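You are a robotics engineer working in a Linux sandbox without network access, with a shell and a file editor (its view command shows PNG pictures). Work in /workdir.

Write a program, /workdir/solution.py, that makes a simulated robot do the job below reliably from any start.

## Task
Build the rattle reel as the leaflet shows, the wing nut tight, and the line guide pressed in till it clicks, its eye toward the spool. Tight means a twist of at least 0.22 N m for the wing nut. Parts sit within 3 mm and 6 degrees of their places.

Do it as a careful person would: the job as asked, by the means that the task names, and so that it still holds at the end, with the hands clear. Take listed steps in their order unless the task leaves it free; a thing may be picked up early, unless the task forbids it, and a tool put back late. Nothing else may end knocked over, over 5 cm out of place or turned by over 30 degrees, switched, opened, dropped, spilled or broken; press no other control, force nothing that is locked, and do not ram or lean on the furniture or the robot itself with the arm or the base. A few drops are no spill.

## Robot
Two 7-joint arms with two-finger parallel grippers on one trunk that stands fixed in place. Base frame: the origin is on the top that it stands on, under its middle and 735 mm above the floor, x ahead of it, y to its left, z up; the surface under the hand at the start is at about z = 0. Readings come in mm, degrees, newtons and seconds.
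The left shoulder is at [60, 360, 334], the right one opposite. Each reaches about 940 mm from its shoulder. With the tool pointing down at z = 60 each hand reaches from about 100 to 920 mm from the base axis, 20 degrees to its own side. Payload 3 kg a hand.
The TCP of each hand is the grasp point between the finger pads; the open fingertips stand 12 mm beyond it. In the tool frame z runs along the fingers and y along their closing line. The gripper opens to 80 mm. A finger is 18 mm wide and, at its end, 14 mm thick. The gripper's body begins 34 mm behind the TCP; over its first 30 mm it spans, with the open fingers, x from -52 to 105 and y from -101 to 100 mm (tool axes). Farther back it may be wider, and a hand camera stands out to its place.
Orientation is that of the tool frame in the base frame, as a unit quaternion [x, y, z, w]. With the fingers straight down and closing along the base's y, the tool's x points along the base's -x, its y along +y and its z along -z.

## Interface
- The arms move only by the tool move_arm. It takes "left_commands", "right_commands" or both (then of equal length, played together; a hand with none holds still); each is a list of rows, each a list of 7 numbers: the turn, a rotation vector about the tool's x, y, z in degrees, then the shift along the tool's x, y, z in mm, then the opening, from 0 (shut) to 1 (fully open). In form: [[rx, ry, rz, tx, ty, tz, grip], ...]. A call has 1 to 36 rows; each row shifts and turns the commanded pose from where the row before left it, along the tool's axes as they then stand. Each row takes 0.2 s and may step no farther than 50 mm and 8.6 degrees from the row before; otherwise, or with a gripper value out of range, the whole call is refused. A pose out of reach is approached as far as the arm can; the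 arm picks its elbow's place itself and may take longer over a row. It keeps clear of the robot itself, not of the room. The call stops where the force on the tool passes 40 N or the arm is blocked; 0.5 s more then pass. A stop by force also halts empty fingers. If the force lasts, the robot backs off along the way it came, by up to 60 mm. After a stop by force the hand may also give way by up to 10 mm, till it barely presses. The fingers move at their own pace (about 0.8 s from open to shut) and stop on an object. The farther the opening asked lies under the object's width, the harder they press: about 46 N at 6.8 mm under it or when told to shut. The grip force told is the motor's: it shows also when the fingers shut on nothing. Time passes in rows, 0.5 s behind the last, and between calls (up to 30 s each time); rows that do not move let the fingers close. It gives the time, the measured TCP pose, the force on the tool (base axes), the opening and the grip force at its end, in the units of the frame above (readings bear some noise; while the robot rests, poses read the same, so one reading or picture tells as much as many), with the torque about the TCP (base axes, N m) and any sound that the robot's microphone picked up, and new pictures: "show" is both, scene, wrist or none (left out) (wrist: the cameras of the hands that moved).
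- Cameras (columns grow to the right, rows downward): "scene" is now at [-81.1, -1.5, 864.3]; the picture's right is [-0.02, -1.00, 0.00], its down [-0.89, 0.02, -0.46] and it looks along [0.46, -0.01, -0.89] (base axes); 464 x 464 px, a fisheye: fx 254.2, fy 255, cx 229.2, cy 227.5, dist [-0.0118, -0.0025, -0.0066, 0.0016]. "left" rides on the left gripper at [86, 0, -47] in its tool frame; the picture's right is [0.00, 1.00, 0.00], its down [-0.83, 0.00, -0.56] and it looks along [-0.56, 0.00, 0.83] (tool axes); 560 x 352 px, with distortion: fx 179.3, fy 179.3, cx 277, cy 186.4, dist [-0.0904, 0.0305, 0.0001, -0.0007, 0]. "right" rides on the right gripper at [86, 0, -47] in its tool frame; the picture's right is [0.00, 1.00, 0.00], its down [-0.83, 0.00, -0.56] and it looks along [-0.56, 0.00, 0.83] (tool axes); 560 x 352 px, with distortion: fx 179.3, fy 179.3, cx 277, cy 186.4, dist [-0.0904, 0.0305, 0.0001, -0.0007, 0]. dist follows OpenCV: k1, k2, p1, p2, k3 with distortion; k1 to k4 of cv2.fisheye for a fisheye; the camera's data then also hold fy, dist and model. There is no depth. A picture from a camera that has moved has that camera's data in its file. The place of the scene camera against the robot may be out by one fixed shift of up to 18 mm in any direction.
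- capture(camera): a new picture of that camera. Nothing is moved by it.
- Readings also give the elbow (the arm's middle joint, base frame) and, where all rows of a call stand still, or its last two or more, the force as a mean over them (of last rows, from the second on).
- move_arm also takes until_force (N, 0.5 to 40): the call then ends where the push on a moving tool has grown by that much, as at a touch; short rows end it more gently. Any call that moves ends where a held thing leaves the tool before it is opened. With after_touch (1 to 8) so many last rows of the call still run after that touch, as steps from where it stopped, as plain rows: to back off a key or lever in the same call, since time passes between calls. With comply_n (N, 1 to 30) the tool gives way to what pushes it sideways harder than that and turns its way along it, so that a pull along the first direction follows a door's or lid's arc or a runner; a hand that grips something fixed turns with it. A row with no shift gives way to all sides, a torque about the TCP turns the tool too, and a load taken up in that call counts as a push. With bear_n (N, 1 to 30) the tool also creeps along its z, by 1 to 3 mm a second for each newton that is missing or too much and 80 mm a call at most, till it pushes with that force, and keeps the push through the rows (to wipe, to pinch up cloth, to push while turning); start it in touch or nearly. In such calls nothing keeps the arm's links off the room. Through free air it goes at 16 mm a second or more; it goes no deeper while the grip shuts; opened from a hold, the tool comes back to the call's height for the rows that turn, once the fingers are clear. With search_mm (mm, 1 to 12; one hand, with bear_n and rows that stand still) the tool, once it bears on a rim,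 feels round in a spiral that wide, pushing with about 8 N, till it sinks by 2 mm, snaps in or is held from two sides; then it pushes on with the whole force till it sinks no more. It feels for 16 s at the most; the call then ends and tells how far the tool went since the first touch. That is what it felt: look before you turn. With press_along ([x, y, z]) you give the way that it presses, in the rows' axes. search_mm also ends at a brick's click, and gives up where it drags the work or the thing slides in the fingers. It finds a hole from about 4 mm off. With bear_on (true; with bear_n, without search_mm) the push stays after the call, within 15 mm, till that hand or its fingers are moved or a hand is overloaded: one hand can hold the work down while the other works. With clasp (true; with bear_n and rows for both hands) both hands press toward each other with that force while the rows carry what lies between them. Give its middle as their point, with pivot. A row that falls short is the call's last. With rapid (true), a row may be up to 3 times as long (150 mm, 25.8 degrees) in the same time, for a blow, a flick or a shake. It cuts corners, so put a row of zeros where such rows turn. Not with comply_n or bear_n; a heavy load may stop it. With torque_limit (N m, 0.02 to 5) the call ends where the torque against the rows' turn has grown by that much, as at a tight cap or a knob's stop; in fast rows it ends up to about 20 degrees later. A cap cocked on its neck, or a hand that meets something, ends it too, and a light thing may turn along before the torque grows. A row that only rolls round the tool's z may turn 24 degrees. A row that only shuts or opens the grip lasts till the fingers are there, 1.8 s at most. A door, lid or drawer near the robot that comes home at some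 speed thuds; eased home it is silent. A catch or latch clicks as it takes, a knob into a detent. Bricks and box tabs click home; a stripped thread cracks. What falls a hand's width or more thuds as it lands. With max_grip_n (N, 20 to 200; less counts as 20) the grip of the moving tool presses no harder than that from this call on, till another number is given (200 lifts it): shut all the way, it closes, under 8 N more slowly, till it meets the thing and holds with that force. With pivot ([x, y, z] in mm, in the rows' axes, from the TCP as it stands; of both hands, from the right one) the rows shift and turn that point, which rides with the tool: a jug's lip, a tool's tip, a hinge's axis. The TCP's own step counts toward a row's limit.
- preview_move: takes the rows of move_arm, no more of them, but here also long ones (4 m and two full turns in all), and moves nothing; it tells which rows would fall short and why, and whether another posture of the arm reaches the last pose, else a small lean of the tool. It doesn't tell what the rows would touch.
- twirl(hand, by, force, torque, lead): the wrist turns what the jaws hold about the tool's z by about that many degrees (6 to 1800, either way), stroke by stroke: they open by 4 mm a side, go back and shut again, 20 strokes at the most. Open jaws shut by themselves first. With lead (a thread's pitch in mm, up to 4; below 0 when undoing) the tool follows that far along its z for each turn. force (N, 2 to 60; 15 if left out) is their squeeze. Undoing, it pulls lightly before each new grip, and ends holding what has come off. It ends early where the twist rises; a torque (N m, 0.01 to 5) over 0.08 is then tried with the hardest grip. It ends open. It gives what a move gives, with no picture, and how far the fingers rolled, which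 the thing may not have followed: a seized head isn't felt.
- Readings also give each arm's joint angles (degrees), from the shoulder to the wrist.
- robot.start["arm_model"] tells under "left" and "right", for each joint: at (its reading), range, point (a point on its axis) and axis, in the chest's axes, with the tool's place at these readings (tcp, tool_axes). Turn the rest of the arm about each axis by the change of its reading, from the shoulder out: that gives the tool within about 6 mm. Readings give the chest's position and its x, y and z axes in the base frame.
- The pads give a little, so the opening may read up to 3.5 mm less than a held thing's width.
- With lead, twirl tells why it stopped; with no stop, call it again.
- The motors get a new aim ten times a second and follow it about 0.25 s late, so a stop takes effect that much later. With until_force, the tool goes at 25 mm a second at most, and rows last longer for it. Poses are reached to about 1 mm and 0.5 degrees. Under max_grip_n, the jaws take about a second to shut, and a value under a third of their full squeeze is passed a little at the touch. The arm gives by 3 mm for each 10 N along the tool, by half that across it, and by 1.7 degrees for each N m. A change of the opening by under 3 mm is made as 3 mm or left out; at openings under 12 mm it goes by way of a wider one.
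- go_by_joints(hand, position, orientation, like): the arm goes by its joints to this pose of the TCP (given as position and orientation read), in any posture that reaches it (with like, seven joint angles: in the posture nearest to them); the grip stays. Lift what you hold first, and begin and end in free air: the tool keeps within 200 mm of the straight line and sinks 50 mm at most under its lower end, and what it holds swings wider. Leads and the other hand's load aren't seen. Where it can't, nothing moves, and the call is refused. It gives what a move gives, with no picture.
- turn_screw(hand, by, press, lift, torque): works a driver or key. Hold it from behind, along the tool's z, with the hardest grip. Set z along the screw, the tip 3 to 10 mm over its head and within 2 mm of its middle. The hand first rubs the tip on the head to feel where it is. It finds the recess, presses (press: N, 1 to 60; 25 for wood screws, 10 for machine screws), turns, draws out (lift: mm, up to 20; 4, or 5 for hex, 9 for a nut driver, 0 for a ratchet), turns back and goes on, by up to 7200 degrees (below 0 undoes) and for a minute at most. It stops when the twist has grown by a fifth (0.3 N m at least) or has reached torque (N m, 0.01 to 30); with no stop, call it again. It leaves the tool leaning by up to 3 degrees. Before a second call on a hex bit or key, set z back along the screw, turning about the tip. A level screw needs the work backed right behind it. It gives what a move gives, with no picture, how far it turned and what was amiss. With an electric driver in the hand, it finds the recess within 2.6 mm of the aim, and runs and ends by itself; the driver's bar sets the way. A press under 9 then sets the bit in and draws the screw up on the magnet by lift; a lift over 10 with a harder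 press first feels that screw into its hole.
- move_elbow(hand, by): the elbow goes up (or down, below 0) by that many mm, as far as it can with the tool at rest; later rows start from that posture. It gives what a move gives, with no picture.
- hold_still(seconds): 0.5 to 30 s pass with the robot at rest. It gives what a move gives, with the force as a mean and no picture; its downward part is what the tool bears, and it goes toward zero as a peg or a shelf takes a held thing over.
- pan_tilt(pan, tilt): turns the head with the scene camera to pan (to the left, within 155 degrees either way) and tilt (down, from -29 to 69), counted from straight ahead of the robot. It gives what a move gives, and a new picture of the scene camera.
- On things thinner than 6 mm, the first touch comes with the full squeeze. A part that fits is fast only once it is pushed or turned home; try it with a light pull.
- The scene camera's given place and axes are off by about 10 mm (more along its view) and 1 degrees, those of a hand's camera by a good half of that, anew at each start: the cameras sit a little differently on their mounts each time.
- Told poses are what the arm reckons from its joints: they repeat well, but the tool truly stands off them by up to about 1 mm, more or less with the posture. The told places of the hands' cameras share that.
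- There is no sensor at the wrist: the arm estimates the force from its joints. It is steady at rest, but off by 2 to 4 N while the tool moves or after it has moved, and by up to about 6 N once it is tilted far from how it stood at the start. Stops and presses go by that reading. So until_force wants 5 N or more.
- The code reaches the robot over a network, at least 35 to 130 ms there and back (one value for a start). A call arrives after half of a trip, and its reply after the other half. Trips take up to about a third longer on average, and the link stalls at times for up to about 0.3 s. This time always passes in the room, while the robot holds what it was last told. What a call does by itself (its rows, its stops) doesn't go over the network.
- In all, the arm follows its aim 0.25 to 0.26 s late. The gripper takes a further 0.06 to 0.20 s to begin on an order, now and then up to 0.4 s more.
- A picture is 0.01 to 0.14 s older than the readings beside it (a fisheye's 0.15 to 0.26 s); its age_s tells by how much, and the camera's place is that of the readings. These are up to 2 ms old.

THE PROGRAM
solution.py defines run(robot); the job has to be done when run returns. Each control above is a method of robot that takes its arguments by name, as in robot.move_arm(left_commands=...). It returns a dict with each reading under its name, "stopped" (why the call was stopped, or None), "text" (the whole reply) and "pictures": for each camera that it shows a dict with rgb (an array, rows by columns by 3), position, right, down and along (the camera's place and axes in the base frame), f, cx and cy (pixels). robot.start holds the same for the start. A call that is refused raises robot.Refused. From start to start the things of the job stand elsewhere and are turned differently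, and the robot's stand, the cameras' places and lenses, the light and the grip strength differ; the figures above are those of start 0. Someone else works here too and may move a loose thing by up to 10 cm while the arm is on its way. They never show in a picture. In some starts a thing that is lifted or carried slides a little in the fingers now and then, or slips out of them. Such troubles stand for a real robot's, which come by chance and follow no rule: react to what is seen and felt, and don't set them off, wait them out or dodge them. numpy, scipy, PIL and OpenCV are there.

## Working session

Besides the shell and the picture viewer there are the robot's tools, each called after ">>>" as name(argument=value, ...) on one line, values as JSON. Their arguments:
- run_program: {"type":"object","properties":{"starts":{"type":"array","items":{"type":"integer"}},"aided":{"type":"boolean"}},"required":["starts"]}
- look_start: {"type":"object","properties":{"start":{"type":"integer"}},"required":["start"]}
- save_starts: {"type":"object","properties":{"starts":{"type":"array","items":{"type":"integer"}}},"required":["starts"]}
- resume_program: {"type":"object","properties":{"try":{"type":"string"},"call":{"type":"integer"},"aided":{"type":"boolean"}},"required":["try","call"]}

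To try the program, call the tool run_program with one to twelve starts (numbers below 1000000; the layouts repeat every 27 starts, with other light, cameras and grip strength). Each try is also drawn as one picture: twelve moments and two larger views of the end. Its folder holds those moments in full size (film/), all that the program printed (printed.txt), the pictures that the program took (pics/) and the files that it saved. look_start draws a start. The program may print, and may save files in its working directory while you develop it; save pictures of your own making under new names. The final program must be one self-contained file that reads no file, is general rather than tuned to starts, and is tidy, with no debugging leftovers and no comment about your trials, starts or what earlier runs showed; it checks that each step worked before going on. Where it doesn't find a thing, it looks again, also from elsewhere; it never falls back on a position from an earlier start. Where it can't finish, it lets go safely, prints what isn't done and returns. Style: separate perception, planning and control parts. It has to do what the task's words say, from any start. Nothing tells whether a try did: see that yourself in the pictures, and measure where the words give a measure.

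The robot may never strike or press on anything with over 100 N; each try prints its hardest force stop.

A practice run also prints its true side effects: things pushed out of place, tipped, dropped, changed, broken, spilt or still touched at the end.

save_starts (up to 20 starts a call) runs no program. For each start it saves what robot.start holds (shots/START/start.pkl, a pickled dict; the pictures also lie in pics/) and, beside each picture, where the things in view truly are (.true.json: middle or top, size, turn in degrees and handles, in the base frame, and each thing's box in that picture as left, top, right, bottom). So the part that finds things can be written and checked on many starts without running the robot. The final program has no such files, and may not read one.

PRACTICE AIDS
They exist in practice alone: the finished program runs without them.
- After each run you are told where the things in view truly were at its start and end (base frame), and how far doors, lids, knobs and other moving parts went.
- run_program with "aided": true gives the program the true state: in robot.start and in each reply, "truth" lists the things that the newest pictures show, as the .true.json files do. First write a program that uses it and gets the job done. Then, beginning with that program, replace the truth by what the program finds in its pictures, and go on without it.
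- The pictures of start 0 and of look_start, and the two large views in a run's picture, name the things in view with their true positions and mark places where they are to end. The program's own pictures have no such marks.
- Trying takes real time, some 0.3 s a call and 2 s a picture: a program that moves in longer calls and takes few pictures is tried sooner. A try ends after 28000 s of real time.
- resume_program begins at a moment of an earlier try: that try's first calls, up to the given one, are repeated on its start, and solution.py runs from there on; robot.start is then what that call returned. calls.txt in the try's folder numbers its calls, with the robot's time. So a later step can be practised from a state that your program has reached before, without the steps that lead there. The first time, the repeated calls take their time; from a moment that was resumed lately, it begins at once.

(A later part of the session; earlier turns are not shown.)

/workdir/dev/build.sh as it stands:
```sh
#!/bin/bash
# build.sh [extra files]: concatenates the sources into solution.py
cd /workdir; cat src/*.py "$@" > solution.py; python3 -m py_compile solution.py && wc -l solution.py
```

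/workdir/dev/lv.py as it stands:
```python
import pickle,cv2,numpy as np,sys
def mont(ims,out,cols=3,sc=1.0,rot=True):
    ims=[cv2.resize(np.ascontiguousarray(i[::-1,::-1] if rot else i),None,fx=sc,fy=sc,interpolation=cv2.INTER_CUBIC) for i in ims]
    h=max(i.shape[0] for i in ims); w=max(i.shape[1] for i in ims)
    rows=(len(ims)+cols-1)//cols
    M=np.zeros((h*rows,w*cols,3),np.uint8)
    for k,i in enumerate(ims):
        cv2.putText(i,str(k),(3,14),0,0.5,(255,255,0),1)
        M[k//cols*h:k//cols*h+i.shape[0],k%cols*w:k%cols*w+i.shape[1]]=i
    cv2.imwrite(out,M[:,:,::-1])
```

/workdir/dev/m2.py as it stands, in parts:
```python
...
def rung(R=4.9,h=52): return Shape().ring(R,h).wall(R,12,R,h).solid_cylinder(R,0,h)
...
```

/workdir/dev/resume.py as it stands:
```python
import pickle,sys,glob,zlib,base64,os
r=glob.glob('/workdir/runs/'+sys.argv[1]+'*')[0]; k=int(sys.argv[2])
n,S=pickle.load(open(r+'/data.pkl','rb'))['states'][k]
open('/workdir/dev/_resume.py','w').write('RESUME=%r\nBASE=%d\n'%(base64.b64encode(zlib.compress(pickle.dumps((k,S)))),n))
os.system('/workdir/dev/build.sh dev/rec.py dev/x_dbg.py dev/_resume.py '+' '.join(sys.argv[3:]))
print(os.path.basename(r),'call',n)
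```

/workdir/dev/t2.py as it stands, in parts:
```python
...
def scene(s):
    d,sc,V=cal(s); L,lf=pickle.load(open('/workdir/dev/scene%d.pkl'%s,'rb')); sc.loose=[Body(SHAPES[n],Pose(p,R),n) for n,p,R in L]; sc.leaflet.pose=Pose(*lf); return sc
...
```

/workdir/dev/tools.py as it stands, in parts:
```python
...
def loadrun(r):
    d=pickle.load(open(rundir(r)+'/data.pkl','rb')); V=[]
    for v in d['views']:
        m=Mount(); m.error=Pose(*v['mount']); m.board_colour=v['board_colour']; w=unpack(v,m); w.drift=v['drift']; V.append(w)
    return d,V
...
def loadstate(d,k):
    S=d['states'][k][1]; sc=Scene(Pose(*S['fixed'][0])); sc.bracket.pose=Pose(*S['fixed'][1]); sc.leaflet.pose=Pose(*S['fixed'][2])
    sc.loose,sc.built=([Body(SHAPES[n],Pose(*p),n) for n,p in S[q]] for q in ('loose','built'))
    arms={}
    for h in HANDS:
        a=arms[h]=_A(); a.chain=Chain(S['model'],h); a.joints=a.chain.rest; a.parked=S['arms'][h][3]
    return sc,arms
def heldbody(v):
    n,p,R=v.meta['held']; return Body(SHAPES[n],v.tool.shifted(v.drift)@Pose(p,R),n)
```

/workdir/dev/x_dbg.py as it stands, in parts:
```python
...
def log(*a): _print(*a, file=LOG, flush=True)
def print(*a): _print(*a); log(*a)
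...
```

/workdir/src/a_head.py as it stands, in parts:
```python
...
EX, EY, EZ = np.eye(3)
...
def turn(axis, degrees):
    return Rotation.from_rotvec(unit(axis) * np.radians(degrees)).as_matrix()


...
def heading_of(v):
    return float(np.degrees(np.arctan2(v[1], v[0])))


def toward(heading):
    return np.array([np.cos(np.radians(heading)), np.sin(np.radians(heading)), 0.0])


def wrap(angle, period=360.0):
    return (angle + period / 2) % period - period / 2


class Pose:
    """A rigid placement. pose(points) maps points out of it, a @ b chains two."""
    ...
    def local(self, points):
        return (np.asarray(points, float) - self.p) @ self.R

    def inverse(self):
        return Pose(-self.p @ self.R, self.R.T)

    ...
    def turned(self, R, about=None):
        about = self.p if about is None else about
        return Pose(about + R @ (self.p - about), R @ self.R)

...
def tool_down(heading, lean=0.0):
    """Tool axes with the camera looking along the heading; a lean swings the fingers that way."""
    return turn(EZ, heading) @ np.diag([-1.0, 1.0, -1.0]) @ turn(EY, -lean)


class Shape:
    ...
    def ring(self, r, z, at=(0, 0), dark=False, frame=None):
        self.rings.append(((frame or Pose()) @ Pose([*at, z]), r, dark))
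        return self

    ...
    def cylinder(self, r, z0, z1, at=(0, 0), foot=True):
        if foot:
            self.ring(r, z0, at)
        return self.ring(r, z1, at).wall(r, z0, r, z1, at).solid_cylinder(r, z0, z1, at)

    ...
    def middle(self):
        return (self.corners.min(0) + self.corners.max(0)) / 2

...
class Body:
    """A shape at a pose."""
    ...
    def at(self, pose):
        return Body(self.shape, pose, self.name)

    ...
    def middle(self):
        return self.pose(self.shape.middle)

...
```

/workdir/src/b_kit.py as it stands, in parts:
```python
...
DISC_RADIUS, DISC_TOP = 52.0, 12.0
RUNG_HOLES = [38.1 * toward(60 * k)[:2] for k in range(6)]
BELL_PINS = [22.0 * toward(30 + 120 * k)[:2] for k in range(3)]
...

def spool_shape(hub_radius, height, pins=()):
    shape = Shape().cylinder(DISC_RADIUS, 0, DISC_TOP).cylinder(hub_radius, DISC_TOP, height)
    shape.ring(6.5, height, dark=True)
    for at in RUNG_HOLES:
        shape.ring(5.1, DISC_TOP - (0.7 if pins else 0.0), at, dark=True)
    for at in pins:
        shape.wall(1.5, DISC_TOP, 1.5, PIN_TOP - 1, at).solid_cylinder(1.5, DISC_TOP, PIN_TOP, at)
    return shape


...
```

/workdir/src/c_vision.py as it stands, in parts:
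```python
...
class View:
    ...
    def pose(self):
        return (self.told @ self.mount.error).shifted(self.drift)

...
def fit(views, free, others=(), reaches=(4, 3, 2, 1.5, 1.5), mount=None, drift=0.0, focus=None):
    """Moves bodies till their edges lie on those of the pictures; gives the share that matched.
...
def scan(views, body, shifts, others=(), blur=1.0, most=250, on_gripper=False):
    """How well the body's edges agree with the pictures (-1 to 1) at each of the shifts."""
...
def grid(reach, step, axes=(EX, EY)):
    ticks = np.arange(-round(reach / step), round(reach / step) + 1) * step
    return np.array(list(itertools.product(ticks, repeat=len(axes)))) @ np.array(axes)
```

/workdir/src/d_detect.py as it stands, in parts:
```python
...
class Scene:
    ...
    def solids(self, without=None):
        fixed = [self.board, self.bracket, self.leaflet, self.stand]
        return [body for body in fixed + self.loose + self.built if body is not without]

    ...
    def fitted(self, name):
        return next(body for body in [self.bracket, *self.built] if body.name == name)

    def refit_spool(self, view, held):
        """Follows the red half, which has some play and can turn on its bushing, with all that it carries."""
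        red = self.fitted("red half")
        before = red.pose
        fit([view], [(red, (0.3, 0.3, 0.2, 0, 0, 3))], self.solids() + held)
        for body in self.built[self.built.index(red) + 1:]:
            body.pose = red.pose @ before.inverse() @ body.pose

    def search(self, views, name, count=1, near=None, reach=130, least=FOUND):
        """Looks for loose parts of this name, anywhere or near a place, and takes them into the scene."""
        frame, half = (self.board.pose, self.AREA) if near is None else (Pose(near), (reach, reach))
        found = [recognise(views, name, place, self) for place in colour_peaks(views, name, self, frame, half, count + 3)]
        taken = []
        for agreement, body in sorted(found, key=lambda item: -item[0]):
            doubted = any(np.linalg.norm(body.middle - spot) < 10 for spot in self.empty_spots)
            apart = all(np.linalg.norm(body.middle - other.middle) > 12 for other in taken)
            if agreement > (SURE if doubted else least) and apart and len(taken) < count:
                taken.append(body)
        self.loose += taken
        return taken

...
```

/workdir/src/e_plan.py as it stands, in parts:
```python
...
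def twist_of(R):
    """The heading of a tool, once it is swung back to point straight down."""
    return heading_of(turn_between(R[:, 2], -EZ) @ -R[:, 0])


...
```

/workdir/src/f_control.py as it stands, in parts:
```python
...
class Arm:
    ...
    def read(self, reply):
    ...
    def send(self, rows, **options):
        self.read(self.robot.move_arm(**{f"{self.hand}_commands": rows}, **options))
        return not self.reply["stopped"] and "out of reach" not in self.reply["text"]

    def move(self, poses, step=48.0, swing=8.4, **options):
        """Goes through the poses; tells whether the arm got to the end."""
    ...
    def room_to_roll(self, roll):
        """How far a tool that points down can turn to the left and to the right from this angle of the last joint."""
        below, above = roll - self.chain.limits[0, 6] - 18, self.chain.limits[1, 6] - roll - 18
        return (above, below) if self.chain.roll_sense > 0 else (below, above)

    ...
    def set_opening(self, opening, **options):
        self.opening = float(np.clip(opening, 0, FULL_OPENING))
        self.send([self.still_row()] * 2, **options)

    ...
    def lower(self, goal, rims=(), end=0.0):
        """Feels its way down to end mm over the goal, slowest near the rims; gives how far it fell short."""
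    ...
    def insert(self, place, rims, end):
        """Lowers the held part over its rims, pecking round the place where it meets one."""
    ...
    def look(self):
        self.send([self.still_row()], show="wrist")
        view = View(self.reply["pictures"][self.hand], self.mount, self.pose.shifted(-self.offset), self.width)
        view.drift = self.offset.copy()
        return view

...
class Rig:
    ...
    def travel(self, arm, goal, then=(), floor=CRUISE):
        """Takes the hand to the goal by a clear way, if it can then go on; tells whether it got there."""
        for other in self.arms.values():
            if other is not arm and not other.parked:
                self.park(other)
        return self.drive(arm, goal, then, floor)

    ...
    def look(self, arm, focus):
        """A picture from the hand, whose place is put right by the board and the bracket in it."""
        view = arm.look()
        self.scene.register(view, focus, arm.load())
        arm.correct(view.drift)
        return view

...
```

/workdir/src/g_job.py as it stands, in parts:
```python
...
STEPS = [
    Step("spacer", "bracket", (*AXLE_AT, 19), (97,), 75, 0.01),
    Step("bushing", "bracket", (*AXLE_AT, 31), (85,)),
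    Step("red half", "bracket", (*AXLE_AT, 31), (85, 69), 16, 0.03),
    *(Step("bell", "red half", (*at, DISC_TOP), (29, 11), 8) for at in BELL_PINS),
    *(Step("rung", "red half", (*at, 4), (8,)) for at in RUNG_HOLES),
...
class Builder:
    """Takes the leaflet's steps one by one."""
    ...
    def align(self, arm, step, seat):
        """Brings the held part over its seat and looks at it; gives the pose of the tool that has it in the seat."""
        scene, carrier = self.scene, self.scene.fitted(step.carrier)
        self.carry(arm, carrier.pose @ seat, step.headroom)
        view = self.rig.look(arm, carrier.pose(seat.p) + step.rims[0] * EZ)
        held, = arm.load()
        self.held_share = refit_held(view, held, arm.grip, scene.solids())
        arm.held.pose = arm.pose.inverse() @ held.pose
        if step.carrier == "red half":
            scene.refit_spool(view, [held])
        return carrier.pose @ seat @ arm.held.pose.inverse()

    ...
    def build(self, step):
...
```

```bash
cd /workdir; python3 - <<'E'
def sub(f,a,b):
    s=open(f).read(); assert s.count(a)==1,(f,a,s.count(a)); open(f,'w').write(s.replace(a,b))
D='src/d_detect.py'
s=open(D).read(); i=s.index('    def refit_spool'); j=s.index('    def search(self')
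s=s[:i]+'''    def refit_spool(self, views, held=(), focus=None):
        """Follows the red half, which has some play and can turn on its bushing, with all that it carries."""
        red = self.fitted("red half")
        rungs = [body for body in self.built if body.name == "rung"]
        spool = Body(spool_shape(11, 44, BELL_PINS, [red.pose.local(rung.pose.p)[:2] for rung in rungs]), red.pose)
        others = [body for body in self.solids(red) if body not in rungs]
        fit(views, [(spool, (0.3, 0.3, 0.2, 0, 0, 3))], [*others, *held], focus=focus)
        change = spool.pose @ red.pose.inverse()
        for body in self.built[self.built.index(red):]:
            body.pose = change @ body.pose

    def stance_of(self, views, rung):
        """A fitted rung as the views show it: upright, or leaning in its hole."""
        others, pivot = self.solids(rung), rung.pose([0, 0, 4])
        tries = [rung.at(rung.pose)] + [rung.at(rung.pose.turned(turn(toward(way), lean), pivot))
                                        for lean in (8, 13) for way in range(0, 360, 15)]
        scores = np.array([scan(views, body, grid(1, 1), others).max() for body in tries])
        tries = [tries[k] for k in {0, *np.argsort(-scores)[:2]}]
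        shares = [fit(views, [(body, (0.5, 0.5, 0.5, 2, 2, 0), Pose(pivot))], others) for body in tries]
        self.shares = shares
        return max(zip(shares, tries), key=lambda item: item[0] - 0.1 * (item[1].pose.tilt > 5))

'''+s[j:]
open(D,'w').write(s)
sub('src/b_kit.py','''def spool_shape(hub_radius, height, pins=()):''','''def spool_shape(hub_radius, height, pins=(), rungs=()):''')
sub('src/b_kit.py','''    for at in RUNG_HOLES:
        shape.ring(5.1, DISC_TOP - (0.7 if pins else 0.0), at, dark=True)
''','''    for at in RUNG_HOLES:
        if any(np.linalg.norm(at - rung) < 5 for rung in rungs):
            shape.cylinder(4.95, DISC_TOP, 54.8, at, foot=False)
        else:
            shape.ring(5.1, DISC_TOP - (0.7 if pins else 0.0), at, dark=True)
''')
E
cat > dev/t.py <<'E'
import sys; sys.path.insert(0,'dev')
from tools import *
import tools
for run in ('018_start5','018_start6','015_start5'):
    tools.rundir=lambda r:'/workdir/runs/'+run
    d,V=tools.loadrun(0); print(run)
    for k in range(6,13):
        n0=d['states'][k][0]; n1=d['states'][k+1][0] if k+1 in d['states'] else n0+12
        for v in V:
            if n0<v.meta['n']<n1 and v.meta['held']:
                red=[t for t in v.meta['truth'] if t['name']=='red spool half'][0]; out=[]
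                sc,_=loadstate(d,k); y0=sc.fitted('red half').pose.yaw
                for foc in (0,1):
                    sc,_=loadstate(d,k); h=heldbody(v); sc.refit_spool([v],[h],h.pose.p if foc else None); r=sc.fitted('red half').pose
                    out.append('%+.1f %s'%(wrap(r.yaw-red['yaw'],60),(r.p-red['centre'])[:2].round(1)))
                old=loadstate(d,k+1)[0].fitted('red half').pose.yaw if k+1 in d['states'] else np.nan
                print(' ',k,'before %+.1f old %+.1f'%(wrap(y0-red['yaw'],60),wrap(old-red['yaw'],60)),out); break
    sc,_=loadstate(d,12); v=[v for v in V if v.meta['n']==d['states'][12][0]]
    sc.refit_spool(v)
    for b in sc.built:
        if b.name=='rung': s,r=sc.stance_of(v,b); print('   rung',round(heading_of(b.pose.p-sc.axle)),'%.2f tilt %.1f'%(s,r.pose.tilt),r.middle.round(1),np.round(sc.shares,2))
E
python3 dev/t.py | cut -c1-150
```

```text
018_start5
  6 before +0.5 old +0.4 ['+0.4 [0. 1.]', '+0.4 [0. 1.]']
  7 before +0.4 old +0.1 ['+0.3 [0.9 0.2]', '+0.4 [0.9 0.2]']
  8 before -0.9 old -0.4 ['-0.3 [0.1 0.1]', '-0.3 [0.1 0.1]']
  9 before -0.4 old -0.5 ['-0.2 [0.3 0.1]', '-0.1 [0.3 0.1]']
  10 before -0.5 old +0.5 ['+0.4 [0.9 0.2]', '+0.4 [0.9 0.3]']
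  11 before -0.5 old +0.3 ['+0.2 [0.9 0.3]', '+0.1 [1.1 0.4]']
  12 before +1.3 old +nan ['-0.2 [-0.3  0.7]', '+0.4 [0.3 0.9]']
   rung 77 0.97 tilt 0.6 [ 312.1 -178.8   73.2] [0.97 0.85]
   rung 138 0.71 tilt 1.4 [ 275.  -189.2   72.9] [0.71 0.62]
   rung -164 0.58 tilt 1.1 [ 265.6 -225.8   72.8] [0.58 0.32]
   rung -106 0.19 tilt 2.9 [ 292.1 -251.5   72.8] [0.19 0.21 0.21]
   rung -47 0.56 tilt 7.4 [ 331.4 -239.7   72.7] [0.46 0.56 0.46]
   rung 15 0.88 tilt 0.7 [ 339.2 -205.4   73.1] [0.88 0.88]
018_start6
  6 before -0.1 old +0.1 ['+0.1 [-1.3  0.6]', '+0.1 [-1.2  0.5]']
  7 before +1.1 old +0.2 ['+0.2 [-0.7  0.3]', '+0.2 [-0.7  0.3]']
  8 before -0.8 old -0.3 ['-0.6 [-1.4  0.8]', '-0.6 [-1.4  0.8]']
  9 before -0.3 old +0.3 ['+0.1 [-0.5  1.1]', '+0.2 [-0.6  1.2]']
  10 before -0.7 old -0.0 ['-0.2 [-0.3  0.4]', '-0.2 [-0.3  0.4]']
  11 before -0.0 old -0.2 ['-0.1 [-1.2 -0.5]', '-0.8 [-1.2 -0.3]']
  12 before +1.8 old +4.3 ['+0.5 [-0.3  1. ]', '+2.6 [1.2 1. ]']
   rung 77 0.93 tilt 1.0 [ 311.8 -179.2   73.6] [0.93 0.87]
   rung 139 0.63 tilt 2.5 [ 274.8 -190.8   73.4] [0.63 0.6 ]
   rung -160 0.71 tilt 1.8 [ 268.  -228.8   73.3] [0.71 0.75 0.74]
   rung -102 0.81 tilt 1.7 [ 295.3 -254.1   73.2] [0.81 0.61 0.59]
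   rung -44 0.55 tilt 1.0 [ 331.5 -242.2   73.3] [0.55 0.49]
   rung 15 0.82 tilt 0.7 [ 339.9 -204.7   73.5] [0.82 0.85]
015_start5
  6 before +0.6 old +0.6 ['+0.6 [ 0.5 -0.2]', '+0.5 [ 0.4 -0.2]']
  7 before +0.6 old +0.5 ['+1.1 [0.3 0.4]', '+1.0 [0.3 0.4]']
  8 before -1.5 old -0.6 ['-0.4 [-0.2  0. ]', '-0.3 [-0.2  0.1]']
  9 before -0.6 old -0.5 ['-0.3 [-0.2 -0.2]', '-0.2 [-0.2 -0.1]']
  10 before -0.5 old +0.3 ['+0.3 [-0.4  0.1]', '+0.3 [-0.4  0.1]']
  11 before -0.7 old +0.4 ['+0.8 [0.2 0.4]', '+0.7 [0.2 0.4]']
  12 before +0.4 old +0.4 ['-0.6 [-0.1  0.7]', '-0.4 [-0.   0.6]']
   rung 79 0.92 tilt 0.6 [ 311.  -177.7   73. ] [0.92 0.85]
   rung 139 0.71 tilt 1.1 [ 274.3 -189.    72.9] [0.71 0.66]
   rung -163 0.54 tilt 1.0 [ 265.7 -226.1   72.8] [0.54 0.39 0.32]
   rung -105 0.78 tilt 0.7 [ 294.  -251.9   72.6] [0.78 0.76 0.85]
   rung -45 0.85 tilt 0.5 [ 330.3 -240.6   72.7] [0.85 0.7 ]
   rung 17 0.87 tilt 0.4 [ 338.9 -203.4   72.9] [0.87 0.84]
```

```bash
cd /workdir; sed -i 's/scene.refit_spool(view, \[held\])/scene.refit_spool([view], [held])/' src/g_job.py; cat > dev/x_e.py <<'E'
def experiment(B):
    L = B.arms['left']; c = B.scene.axle * [1, 1, 0]
    for hd, lean, z, back in ((-45, -35, 150, 30), (-135, -35, 150, 30), (45, -35, 150, 30), (135, -35, 150, 30), (-45, -20, 150, 0), (135, -20, 150, 0)):
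        L.opening = 20
        if B.rig.travel(L, Pose(c + z * EZ + back * toward(hd), tool_down(hd, lean))): B.rig.look(L, c)
        else: print('no', hd, lean)
E
python3 dev/resume.py 018_start5 12 dev/x_e.py
```

```text
2082 solution.py
018_start5 call 317
```

>>> resume_program(try="018_start5", call=317, aided=true)

```text
start 5: the program ran to its end; ended at 536 s after 20 calls; force stops 0; side effects: none; picture: runs/021_start5/film.png
truly, at the start (base frame, mm): spool spacer middle [320.0, -19.0, 18.0], turned 29.0 degrees; spool bushing middle [377.0, -111.0, 47.0], turned -45.0 degrees; red spool half middle [144.0, -69.0, 34.0], turned -45.0 degrees; cream spool half middle [238.0, 26.0, 24.0], turned -45.0 degrees; reel bell middle [336.0, -397.0, 9.0], turned 113.0 degrees; reel bell middle [554.0, -369.0, 9.0], turned -18.0 degrees; reel bell middle [467.0, -452.0, 9.0], turned 113.0 degrees; spool rung middle [451.0, -249.0, 42.0], turned -45.0 degrees; spool rung middle [487.0, -284.0, 42.0], turned -45.0 degrees; spool rung middle [522.0, -320.0, 42.0], turned -45.0 degrees; spool rung middle [490.0, -210.0, 42.0], turned -45.0 degrees; spool rung middle [525.0, -245.0, 42.0], turned -45.0 degrees; spool rung middle [561.0, -281.0, 42.0], turned -45.0 degrees; drag washer middle [419.0, -153.0, 22.0], turned -45.0 degrees; wing nut middle [245.0, -256.0, 22.0], turned -33.0 degrees; line guide middle [430.0, -411.0, 49.0], turned -45.0 degrees
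truly, at the end (base frame, mm): spool bushing middle [303.0, -215.0, 78.0], turned -46.0 degrees; red spool half middle [302.0, -216.0, 65.0], turned -44.0 degrees; cream spool half middle [238.0, 25.0, 24.0], turned -45.0 degrees; reel bell middle [287.0, -231.0, 64.0], turned 114.0 degrees; reel bell middle [323.0, -221.0, 64.0], turned -9.0 degrees; reel bell middle [296.0, -195.0, 64.0], turned -10.0 degrees; spool rung middle [298.0, -252.0, 73.0], turned -105.0 degrees; spool rung middle [312.0, -179.0, 73.0], turned -61.0 degrees; spool rung middle [339.0, -206.0, 73.0], turned -118.0 degrees; spool rung middle [266.0, -226.0, 73.0], turned -47.0 degrees; spool rung middle [275.0, -189.0, 73.0], turned -58.0 degrees; spool rung middle [330.0, -242.0, 73.0], turned -60.0 degrees; drag washer middle [419.0, -153.0, 22.0], turned -45.0 degrees; wing nut middle [363.0, -325.0, 22.0], turned -90.0 degrees; line guide middle [430.0, -411.0, 49.0], turned -45.0 degrees; reel bracket middle [287.0, -199.0, 70.0], turned -45.0 degrees
no -135 -35
END call 337 t 536 short 4
```

```bash
cd /workdir; cat > dev/x_e.py <<'E'
def screw(self, arm, place, rim):
    print('short', arm.lower(place, (rim,), rim - 7), arm.pose.p - place.p, arm.force, arm.joints[6])
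    for stroke in range(26):
        by = min(270 if stroke == 0 else 180, arm.room_to_roll(arm.joints[6])[1]); t0 = twist_of(arm.pose.R); n = int(by / 15)
        arm.send([[0, 0, by / n, 0, 0, 0, 0]] * n, bear_n=5, torque_limit=0.25)
        print(stroke, round(by), round((t0 - twist_of(arm.pose.R)) % 360), arm.pose.p - place.p, arm.force, (100 * arm.torque).round(), arm.joints[6], arm.width, arm.reply["stopped"])
        if stroke in (0, 5) or arm.reply['stopped']: log(arm.reply['text'])
        if arm.reply["stopped"]: break
        arm.aim = Pose([*place.p[:2], arm.pose.p[2]], tool_down(twist_of(arm.pose.R)))
        arm.set_opening(50)
        if stroke < 2: arm.look(); print([(t['centre'], t['yaw'], t['tilt']) for t in self.robot.truth if t['name'] == 'wing nut'])
        arm.move([arm.aim @ Pose(R=turn(EZ, -k)) for k in (90, 180)], swing=23)
        arm.set_opening(0)
    arm.aim = arm.pose
    return True
def experiment(B):
    Builder.screw = screw; B.build(STEPS[14])
E
python3 dev/resume.py 018_start6 14 dev/x_e.py
```

```text
2093 solution.py
018_start6 call 399
```

>>> resume_program(try="018_start6", call=399, aided=true)

```text
start 6: the program ran to its end; ended at 776 s after 72 calls; force stops 0; side effects: none; picture: runs/022_start6/film.png
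truly, at the start (base frame, mm): spool spacer middle [339.0, -129.0, 18.0], turned -168.0 degrees; spool bushing middle [377.0, -111.0, 47.0], turned -45.0 degrees; red spool half middle [144.0, -69.0, 34.0], turned -45.0 degrees; cream spool half middle [238.0, 26.0, 24.0], turned -45.0 degrees; reel bell middle [171.0, -267.0, 7.0], turned -179.0 degrees; reel bell middle [301.0, -409.0, 9.0], turned -159.0 degrees; spool rung middle [451.0, -249.0, 42.0], turned -45.0 degrees; spool rung middle [487.0, -284.0, 42.0], turned -45.0 degrees; spool rung middle [522.0, -320.0, 42.0], turned -45.0 degrees; spool rung middle [490.0, -210.0, 42.0], turned -45.0 degrees; spool rung middle [525.0, -245.0, 42.0], turned -45.0 degrees; spool rung middle [561.0, -281.0, 42.0], turned -45.0 degrees; drag washer middle [419.0, -153.0, 22.0], turned -45.0 degrees; wing nut middle [327.0, -371.0, 22.0], turned 62.0 degrees; line guide middle [430.0, -411.0, 49.0], turned -45.0 degrees; reel leaflet middle [504.0, 27.0, 133.0], turned -45.0 degrees
truly, at the end (base frame, mm): red spool half middle [304.0, -216.0, 65.0], turned -141.0 degrees; cream spool half middle [303.0, -216.0, 99.0], turned -81.0 degrees; spool rung middle [339.0, -229.0, 73.0], turned -180.0 degrees; spool rung middle [333.0, -192.0, 73.0], turned -150.0 degrees; spool rung middle [310.0, -253.0, 73.0], turned 121.0 degrees; spool rung middle [297.0, -179.0, 73.0], turned -163.0 degrees; spool rung middle [268.0, -203.0, 73.0], turned 155.0 degrees; spool rung middle [274.0, -240.0, 73.0], turned -145.0 degrees; drag washer middle [303.0, -216.0, 114.0], turned 34.0 degrees; wing nut middle [304.0, -216.0, 126.0], turned 175.0 degrees; line guide middle [430.0, -412.0, 49.0], turned -45.0 degrees; reel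 bracket middle [288.0, -200.0, 70.0], turned -45.0 degrees; reel parts board middle [320.0, -168.0, 18.0], turned -45.0 degrees; reel leaflet middle [504.0, 27.0, 133.0], turned -45.0 degrees
short 3.168220527411421 [-0.6 -0.6  9.2] [ 0.3  2.1 -0.3] 109.5
0 270 270 [-0.3 -1.1  8.3] [ 0.8 -1.2  3.5] [ 15. -21.   8.] -139.0 16.8 None
[([304.0, -216.0, 132.0], -53.0, 0)]
1 180 180 [-0.2 -1.   4.4] [-2.7  0.5  3.9] [ 21. -22.   8.] -139.9 17.0 None
[([304.0, -216.0, 131.0], 130.0, 0)]
2 180 180 [ 0.2 -1.4  0.9] [-1.1 -1.   3.7] [ 30. -12.   5.] -140.5 16.2 None
3 180 180 [-0.5 -0.6 -2.6] [-2.1 -0.8  6. ] [ 39. -29.  12.] -141.2 16.2 None
4 180 180 [-0.4 -0.8 -4.6] [-3.2  3.5  5.8] [ -1. -17.  10.] -141.8 24.3 None
5 180 180 [-1.  -0.9 -5.7] [0.3 1.8 6.7] [24. -9. 12.] -142.3 24.5 None
6 180 180 [-1.1 -0.7 -7.9] [-1.8  0.9  3.2] [  7. -14.   9.] -143.1 24.3 None
7 180 180 [-1.1 -0.6 -9.6] [-1.6  0.4  4.4] [ 13. -17.  23.] -143.3 24.6 None
8 180 180 [ -0.9  -0.6 -11.5] [-2.6  0.7  3.7] [  6. -28.  15.] -143.6 24.5 None
9 180 180 [ -0.8   0.  -14.7] [-1.   3.6  3. ] [ 23. -66.  39.] -142.9 24.3 None
10 180 181 [ -1.2  -0.4 -17.2] [0.4 3.  4.2] [ -2. -12.  16.] -144.1 24.3 None
11 180 91 [ -1.   -0.3 -18.1] [ 0.4  0.3 -0.7] [ 7. -4. 15.] -63.1 23.8 stopped in row 7 (left hand): the torque grew by the amount asked; the commanded pose is now the measured one
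The wing nut was felt to go in, but can't be seen there.
END call 471 t 776 short 0
```

```bash
cd /workdir && ls && ls src dev && wc -l src/*.py && cat src/a_head.py src/b_kit.py
```

```text
__pycache__
dev
pics
runs
shots
solution.py
src
start0
dev:
_last.py
_resume.py
ba.py
base0.py
build.sh
cal.pkl
e1.py
lv.py
m1.py
m2.py
m3.py
o1.txt
o2.txt
off.py
pv.py
reach.pkl
rec.py
resume.py
scene0.pkl
scene12.pkl
scene2.pkl
scene21.pkl
scene23.pkl
scene24.pkl
scene3.pkl
scene7.pkl
scene8.pkl
scene9.pkl
t.py
t1.py
t2.py
t3.py
t_board.py
t_cal.py
t_find.py
t_hand.py
t_hand2.py
t_j4.py
t_plan.py
t_top.py
tools.py
up.py
x_data.py
x_dbg.py
x_e.py
x_hand.py
x_probe.py
x_reach.py

src:
a_head.py
b_kit.py
c_vision.py
d_detect.py
e_plan.py
f_control.py
g_job.py
  268 src/a_head.py
  164 src/b_kit.py
  245 src/c_vision.py
  305 src/d_detect.py
  447 src/e_plan.py
  232 src/f_control.py
  319 src/g_job.py
 1980 total
"""Builds the rattle reel with two arms.

The file has five parts: the kit's shapes, perception, planning, control and the job itself.
Lengths are in mm, forces in N, angles in degrees; poses are in the robot's base frame.
"""
import functools
import itertools
from typing import NamedTuple

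import cv2
import numpy as np
from scipy.spatial.transform import Rotation

# ======================================================================================
# Geometry
# ======================================================================================

EX, EY, EZ = np.eye(3)
HANDS = ("left", "right")


def unit(v):
    v = np.asarray(v, float)
    return v / np.maximum(np.linalg.norm(v, axis=-1, keepdims=True), 1e-12)


def turn(axis, degrees):
    return Rotation.from_rotvec(unit(axis) * np.radians(degrees)).as_matrix()


def turn_between(a, b):
    """The least rotation that takes direction a to direction b."""
    axis = np.cross(a, b)
    if np.linalg.norm(axis) < 1e-9:
        axis = np.cross(a, EX if abs(a[0]) < 0.9 else EY)
    return turn(axis, angle_between(a, b))


def angle_between(a, b):
    return float(np.degrees(np.arccos(np.clip(unit(a) @ unit(b), -1, 1))))


def heading_of(v):
    return float(np.degrees(np.arctan2(v[1], v[0])))


def toward(heading):
    return np.array([np.cos(np.radians(heading)), np.sin(np.radians(heading)), 0.0])


def wrap(angle, period=360.0):
    return (angle + period / 2) % period - period / 2


class Pose:
    """A rigid placement. pose(points) maps points out of it, a @ b chains two."""

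    def __init__(self, p=(0, 0, 0), R=None):
        self.p = np.array(p, float)
        self.R = np.eye(3) if R is None else np.array(R, float)

    def __call__(self, points):
        return np.asarray(points, float) @ self.R.T + self.p

    def __matmul__(self, other):
        return Pose(self(other.p), self.R @ other.R)

    def local(self, points):
        return (np.asarray(points, float) - self.p) @ self.R

    def inverse(self):
        return Pose(-self.p @ self.R, self.R.T)

    def shifted(self, step):
        return Pose(self.p + step, self.R)

    def turned(self, R, about=None):
        about = self.p if about is None else about
        return Pose(about + R @ (self.p - about), R @ self.R)

    @property
    def axis(self):
        return self.R[:, 2]

    @property
    def yaw(self):
        return heading_of(self.R[:, 0])

    @property
    def tilt(self):
        return angle_between(self.axis, EZ)


def upright(p, yaw=0.0):
    return Pose(p, turn(EZ, yaw))


def tool_down(heading, lean=0.0):
    """Tool axes with the camera looking along the heading; a lean swings the fingers that way."""
    return turn(EZ, heading) @ np.diag([-1.0, 1.0, -1.0]) @ turn(EY, -lean)


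class Shape:
    """Edges that a thing shows and the solids that it fills, in its own frame."""

    def __init__(self):
        self.rings, self.walls, self.lines = [], [], []
        self.cylinders, self.boxes = [], []

    def ring(self, r, z, at=(0, 0), dark=False, frame=None):
        self.rings.append(((frame or Pose()) @ Pose([*at, z]), r, dark))
        return self

    def wall(self, r0, z0, r1, z1, at=(0, 0)):
        self.walls.append((np.array([*at, 0.0]), r0, z0, r1, z1))
        return self

    def line(self, *corners):
        corners = np.array(corners, float)
        self.lines += zip(corners[:-1], corners[1:])
        return self

    def solid_cylinder(self, r, z0, z1, at=(0, 0), frame=None):
        self.cylinders.append(((frame or Pose()) @ Pose([*at, (z0 + z1) / 2]), r, (z1 - z0) / 2))
        return self

    def solid_box(self, low, high, frame=None):
        low, high = np.minimum(low, high), np.maximum(low, high)
        self.boxes.append(((frame or Pose()) @ Pose((low + high) / 2), (high - low) / 2))
        return self

    def cylinder(self, r, z0, z1, at=(0, 0), foot=True):
        if foot:
            self.ring(r, z0, at)
        return self.ring(r, z1, at).wall(r, z0, r, z1, at).solid_cylinder(r, z0, z1, at)

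    def block(self, low, high):
        (x0, y0, _), (x1, y1, z) = low, high
        return self.line((x0, y0, z), (x1, y0, z), (x1, y1, z), (x0, y1, z), (x0, y0, z)).solid_box(low, high)

    def edges(self, eye):
        """Points on the edges seen from the eye, their tangents, and 1 where the inside is dark."""
        points, tangents, dark = [], [], []
        for frame, r, is_dark in self.rings:
            a = np.linspace(0, 2 * np.pi, int(np.clip(5 * r, 16, 120)), endpoint=False)
            points.append(frame(r * np.c_[np.cos(a), np.sin(a), 0 * a]))
            tangents.append(np.c_[-np.sin(a), np.cos(a), 0 * a] @ frame.R.T)
            dark.append(np.full(len(a), float(is_dark)))
        segments = list(self.lines)
        for centre, r0, z0, r1, z1 in self.walls:
            gap = eye - centre
            r_at_eye = r0 + (r1 - r0) * (gap[2] - z0) / (z1 - z0)
            spread = np.degrees(np.arccos(np.clip(r_at_eye / max(np.hypot(*gap[:2]), 1e-6), -1, 1)))
            for side in (-1, 1):
                out = toward(heading_of(gap) + side * spread)
                segments.append((centre + r0 * out + z0 * EZ, centre + r1 * out + z1 * EZ))
        for k, (a, b) in enumerate(segments):
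            length = np.linalg.norm(b - a)
            count = int(np.clip(length / (1.2 if k >= len(self.lines) or length < 30 else 3.0), 3, 70))
            points.append(a + np.outer((np.arange(count) + 1) / (count + 1), b - a))
            tangents.append(np.tile(unit(b - a), (count, 1)))
            dark.append(np.zeros(count))
        return np.vstack(points), np.vstack(tangents), np.concatenate(dark)

    def spheres(self):
        """Middles and radii of spheres round the solids, the boxes first."""
        return (np.array([solid[0].p for solid in self.boxes + self.cylinders]).reshape(-1, 3),
                np.array([np.linalg.norm(half) for _, half in self.boxes] +
                         [np.hypot(r, half) for _, r, half in self.cylinders]))

    def hides(self, eye, points, grow=0.0):
        """Which of the points lie behind or inside this shape's solids."""
        hidden = np.zeros(len(points), bool)
        middles, radii = self.spheres[0] - eye, self.spheres[1] + 2 * abs(grow)
        near = (middles ** 2).sum(1) - (unit(points - eye) @ middles.T) ** 2 < radii ** 2
        for k in np.flatnonzero(near.any(0)):
            frame, *size = (self.boxes + self.cylinders)[k]
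            start = frame.local(eye)
            way = frame.local(points[near[:, k]]) - start + 1e-9
            t0, t1 = (-size[-1] - grow - start) / way, (size[-1] + grow - start) / way
            enter, leave = np.minimum(t0, t1), np.maximum(t0, t1)
            if len(size) == 2:
                a, b = (way[:, :2] ** 2).sum(1), way[:, :2] @ start[:2]
                root = np.sqrt(np.maximum(b * b - a * (start[:2] @ start[:2] - (size[0] + grow) ** 2), 0))
                enter[:, :2], leave[:, :2] = ((-b - root) / a)[:, None], ((-b + root) / a)[:, None]
            hidden[near[:, k]] |= np.maximum(enter.max(1), 0) < np.minimum(leave.min(1), 1)
        return hidden

    def hulls(self):
        """For each solid, the corner points that span it."""
        signs = np.array(list(itertools.product((-1, 1), repeat=3)))
        rim = np.array([toward(a) + side * EZ for a in range(0, 360, 15) for side in (-1, 1)])
        return ([frame(signs * half) for frame, half in self.boxes] +
                [frame(rim * [r, r, half]) for frame, r, half in self.cylinders])

    def corners(self):
        return np.vstack(self.hulls)

    @property
    def middle(self):
        return (self.corners.min(0) + self.corners.max(0)) / 2

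    @property
    def radius(self):
        return np.linalg.norm(self.corners - self.middle, axis=1).max()

    def skin(self, step):
        """Points on the faces of the solids, at most a step apart."""
        def ticks(half):
            return np.linspace(-half, half, int(2 * half / step) + 2)

        points = []
        for frame, half in self.boxes:
            q = np.stack(np.meshgrid(*map(ticks, half)), -1).reshape(-1, 3)
            points.append(frame(q[(np.abs(q) > half - 1e-6).any(1)]))
        for frame, r, half in self.cylinders:
            around = np.array([toward(a) for a in np.linspace(0, 360, int(6.3 * r / step) + 6, endpoint=False)])
            points += [frame(r * around + z * EZ) for z in ticks(half)]
            points += [frame(x * around + z * EZ) for z in (-half, half) for x in np.arange(step / 2, r, step)]
        return np.vstack(points)

    def distance(self, points):
        """Signed distance of the points from this shape's solids."""
        best = np.full(len(points), np.inf)
        gaps = [np.abs(frame.local(points)) - half for frame, half in self.boxes]
        for frame, r, half in self.cylinders:
            q = frame.local(points)
            gaps.append(np.c_[np.hypot(q[:, 0], q[:, 1]) - r, np.abs(q[:, 2]) - half])
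        for gap in gaps:
            best = np.minimum(best, np.linalg.norm(np.maximum(gap, 0), axis=1) + np.minimum(gap.max(1), 0))
        return best


class Body:
    """A shape at a pose."""

    def __init__(self, shape, pose, name=""):
        self.shape, self.pose, self.name = shape, pose, name

    def at(self, pose):
        return Body(self.shape, pose, self.name)

    @property
    def middle(self):
        return self.pose(self.shape.middle)

    @property
    def lowest(self):
        return self.pose(self.shape.corners)[:, 2].min()

    @property
    def highest(self):
        return self.pose(self.shape.corners)[:, 2].max()

    def hides(self, eye, points, grow=0.0):
        return self.shape.hides(self.pose.local(eye), self.pose.local(points), grow)

    def distance(self, points):
        return self.shape.distance(self.pose.local(points))


def resting(shape, place, R):
    """The pose of a shape that is turned so, with its middle over the place and its lowest point on it."""
    body = Body(shape, Pose(place - R @ shape.middle, R))
    return body.pose.shifted((place[2] - body.lowest) * EZ)


# ======================================================================================
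# The kit and the robot: shapes in their own frames (a part's origin is the middle of its foot)
# ======================================================================================

BOARD_TOP = 12.0
BOARD_HALF = (280.0, 140.0)
BRACKET_ON_BOARD = Pose([0, -45, BOARD_TOP])
LEAFLET_BEHIND_BOARD = Pose([10, 168, 0])
BRACKET_TOP = 19.0
AXLE_AT, AXLE_TOP = (22.5, 0.0), 116.0
GUIDE_HOLE_AT = (-57.5, 0.0)
DISC_RADIUS, DISC_TOP = 52.0, 12.0
RUNG_HOLES = [38.1 * toward(60 * k)[:2] for k in range(6)]
BELL_PINS = [22.0 * toward(30 + 120 * k)[:2] for k in range(3)]
PIN_TOP = 41.0

# Where the board holds the parts that have a holder.
HOLDERS = {
    "bushing": [(0, 80, 12)],
    "washer": [(60, 80, 20)],
    "rung": [(x, y, 16) for x in (150, 200, 250) for y in (35, 90)],
    "guide": [(250, -95, 18)],
}


def board_shape():
    shape = Shape().block((-BOARD_HALF[0], -BOARD_HALF[1], 0), (*BOARD_HALF, BOARD_TOP))
    for y in (35, 90):
        shape.block((130, y - 13, 12), (270, y + 13, 30))
    shape.block((237, -108, 12), (263, -82, 27))
    for end, side in itertools.product((-1, 1), repeat=2):
        shape.block((end * 53.5, -45 + side * 38.5, 12), (end * 83.5, -45 + side * 48.5, 20))
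    for end in (-1, 1):
        shape.block((end * 83.5, -70, 12), (end * 93.5, -20, 20))
    for x in (150, 200, 250):
        shape.solid_cylinder(1.6, 12, 22, (x, -35))
    shape.solid_cylinder(3.5, 12, 22, (-60, 80)).solid_cylinder(3.5, 12, 34, (0, 80))
    return shape.solid_cylinder(3.5, 12, 26, (60, 80)).solid_cylinder(8, 12, 20, (60, 80))


def bracket_shape():
    shape = Shape().block((-82.3, -37.4, 0), (82.3, 37.4, BRACKET_TOP))
    return shape.cylinder(4, BRACKET_TOP, AXLE_TOP - 0.7, AXLE_AT).ring(4, BRACKET_TOP, GUIDE_HOLE_AT, dark=True)


def spool_shape(hub_radius, height, pins=(), rungs=()):
    shape = Shape().cylinder(DISC_RADIUS, 0, DISC_TOP).cylinder(hub_radius, DISC_TOP, height)
    shape.ring(6.5, height, dark=True)
    for at in RUNG_HOLES:
        if any(np.linalg.norm(at - rung) < 5 for rung in rungs):
            shape.cylinder(4.95, DISC_TOP, 54.8, at, foot=False)
        else:
            shape.ring(5.1, DISC_TOP - (0.7 if pins else 0.0), at, dark=True)
    for at in pins:
        shape.wall(1.5, DISC_TOP, 1.5, PIN_TOP - 1, at).solid_cylinder(1.5, DISC_TOP, PIN_TOP, at)
    return shape


def bell_shape():
    shape = Shape().ring(8.5, 0.5).ring(4.0, 17.4).ring(2.3, 17.9, dark=True)
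    profile = [(8.5, 0.5), (7.25, 5.0), (6.8, 12.0), (5.7, 15.5), (4.1, 17.3)]
    for (r0, z0), (r1, z1) in zip(profile, profile[1:]):
        shape.wall(r0, z0, r1, z1).solid_cylinder(r1, 0, z1)
    return shape.solid_cylinder(8.5, 0, 0.8).solid_cylinder(7.8, 0, 2.5)


def nut_shape():
    shape = Shape().cylinder(8.9, 0, 10.3).ring(4.0, 10.3, dark=True).ring(4.0, 0, dark=True)
    for side in (-1, 1):
        wing = Pose([side * 13.9, 0, 14.1], turn(EX, 90))
        shape.ring(6.45, -1.9, frame=wing).ring(6.45, 1.9, frame=wing).solid_cylinder(6.45, -1.9, 1.9, frame=wing)
    return shape


def guide_shape():
    shape = Shape().ring(6.3, 9).wall(6.3, 9, 6.3, 42).solid_cylinder(6.3, 9, 43).solid_cylinder(4, 0, 9)
    eye = Pose([0, 0, 52], turn(EY, 90))
    for x in (-3.15, 3.15):
        shape.ring(9, x, frame=eye).ring(4.5, x, frame=eye)
    return shape.solid_cylinder(9, -3.15, 3.15, frame=eye)


def leaflet_shape():
    """The sheet leans back from its foot, which is the origin."""
    sheet = Pose(R=turn(EX, 63))
    shape = Shape().line(*sheet([(-210, 0, 0), (-210, 297, 0), (210, 297, 0), (210, 0, 0), (-210, 0, 0)]))
    for y in range(0, 297, 27):
        shape.solid_box((-210, y, -6), (210, y + 27, 0), sheet)
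    return shape


def stand_shape():
    """The feet of the head's mast and of the arms."""
    shape = Shape().solid_cylinder(48, 0, 140).solid_box((-105, -28, 85), (78, 28, 115))
    for y in (-360, 360):
        shape.solid_cylinder(75, 0, 140, (60, y))
        shape.solid_box((-95, y - 100, 0), (95, y + 100, 25)).solid_box((-95, y - 75, 0), (60, y + 75, 140))
    return shape


BOARD = board_shape()
LEAFLET = leaflet_shape()
STAND = stand_shape()
MASTS = Shape().solid_cylinder(35, 0, 900).solid_cylinder(75, 0, 400, (60, 360)).solid_cylinder(75, 0, 400, (60, -360))
BRACKET = bracket_shape()
SHAPES = {
    "spacer": Shape().cylinder(12, 0, 12).ring(4.2, 12, dark=True).ring(4.2, 0, dark=True),
    "bushing": Shape().cylinder(6.2, 0.7, 68.3).ring(4.3, 68.3, dark=True),
    "red half": spool_shape(11, 44, BELL_PINS),
    "bell": bell_shape(),
    "rung": Shape().cylinder(4.95, 1.2, 50.8),
    "cream half": spool_shape(13, 24),
    "washer": Shape().cylinder(12.9, 0, 3).ring(4.4, 3),
    "wing nut": nut_shape(),
    "guide": guide_shape(),
}

# How a part can come to rest other than on its foot: by how much it is then tipped over its x axis.
LYING = {"spacer": [90], "bushing": [90], "bell": [97], "rung": [90], "wing nut": [123, -123], "guide": [90]}
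# The turn about its axis after which a part looks the same; round parts aren't listed.
PERIODS = {"red half": 120, "cream half": 60, "wing nut": 180, "guide": 180}

# Colours against the board's, as logarithms of red / green, blue / green and green: the usual one,
# and how it changes from shade to light.
COLOURS = {
    "board": ((0.0, 0.0, -0.05), (0.0, 0.0, 0.3)),
    "table": ((0.29, -0.42, 0.3), (-0.03, 0.09, 0.25)),
    "spacer": ((0.16, -0.16, 0.6), (0.0, 0.02, 0.2)),
    "bushing": ((0.52, -0.45, -0.8), (-0.09, 0.15, 0.1)),
    "red half": ((0.95, -0.2, -0.5), (-0.3, 0.04, 0.4)),
    "bell": ((0.39, -0.92, -0.12), (-0.07, 0.22, 0.3)),
    "rung": ((0.29, -0.41, 0.42), (-0.03, 0.05, 0.2)),
    "cream half": ((0.18, -0.22, 0.55), (-0.01, 0.03, 0.2)),
    "washer": ((0.15, -0.09, -0.77), (0.0, 0.0, 0.12)),
    "wing nut": ((0.16, -0.14, 0.1), (0.0, 0.02, 0.35)),
    "guide": ((-0.4, -0.52, -0.07), (0.1, 0.08, 0.15)),
}

CAMERA_IN_TOOL = Pose([85.7, 0.0, -47.6], turn(EY, -34.2) @ turn(EZ, 90))
FINGERTIP = 12.3
FULL_OPENING = 80.0


@functools.lru_cache(maxsize=64)
def gripper_shape(opening):
    shape = Shape().solid_box((-23, -102, -60), (23, 102, -33))
    for side in (-1, 1):
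        y = side * opening / 2
        shape.solid_box((-9, y, -6.5), (9, y + side * 14.5, FINGERTIP))
        shape.solid_box((-10.5, y + side * 8, -14), (10.5, y + side * 21, -6.5))
        shape.solid_box((-10.5, y + side * 12, -34), (10.5, y + side * 26.5, -14))
    return shape


def finger_marks(opening):
    """The borders between the black pads and the white fingers."""
    shape = Shape()
    for side in (-1, 1):
        y = side * (opening / 2 + 9.0)
        out = y + side * 5.3
        shape.line((-7, y, -6.5), (9, y, -6.5), (9, y, 9.3), (9, out, 9.3), (9, out, -6.5))
    return shape
```

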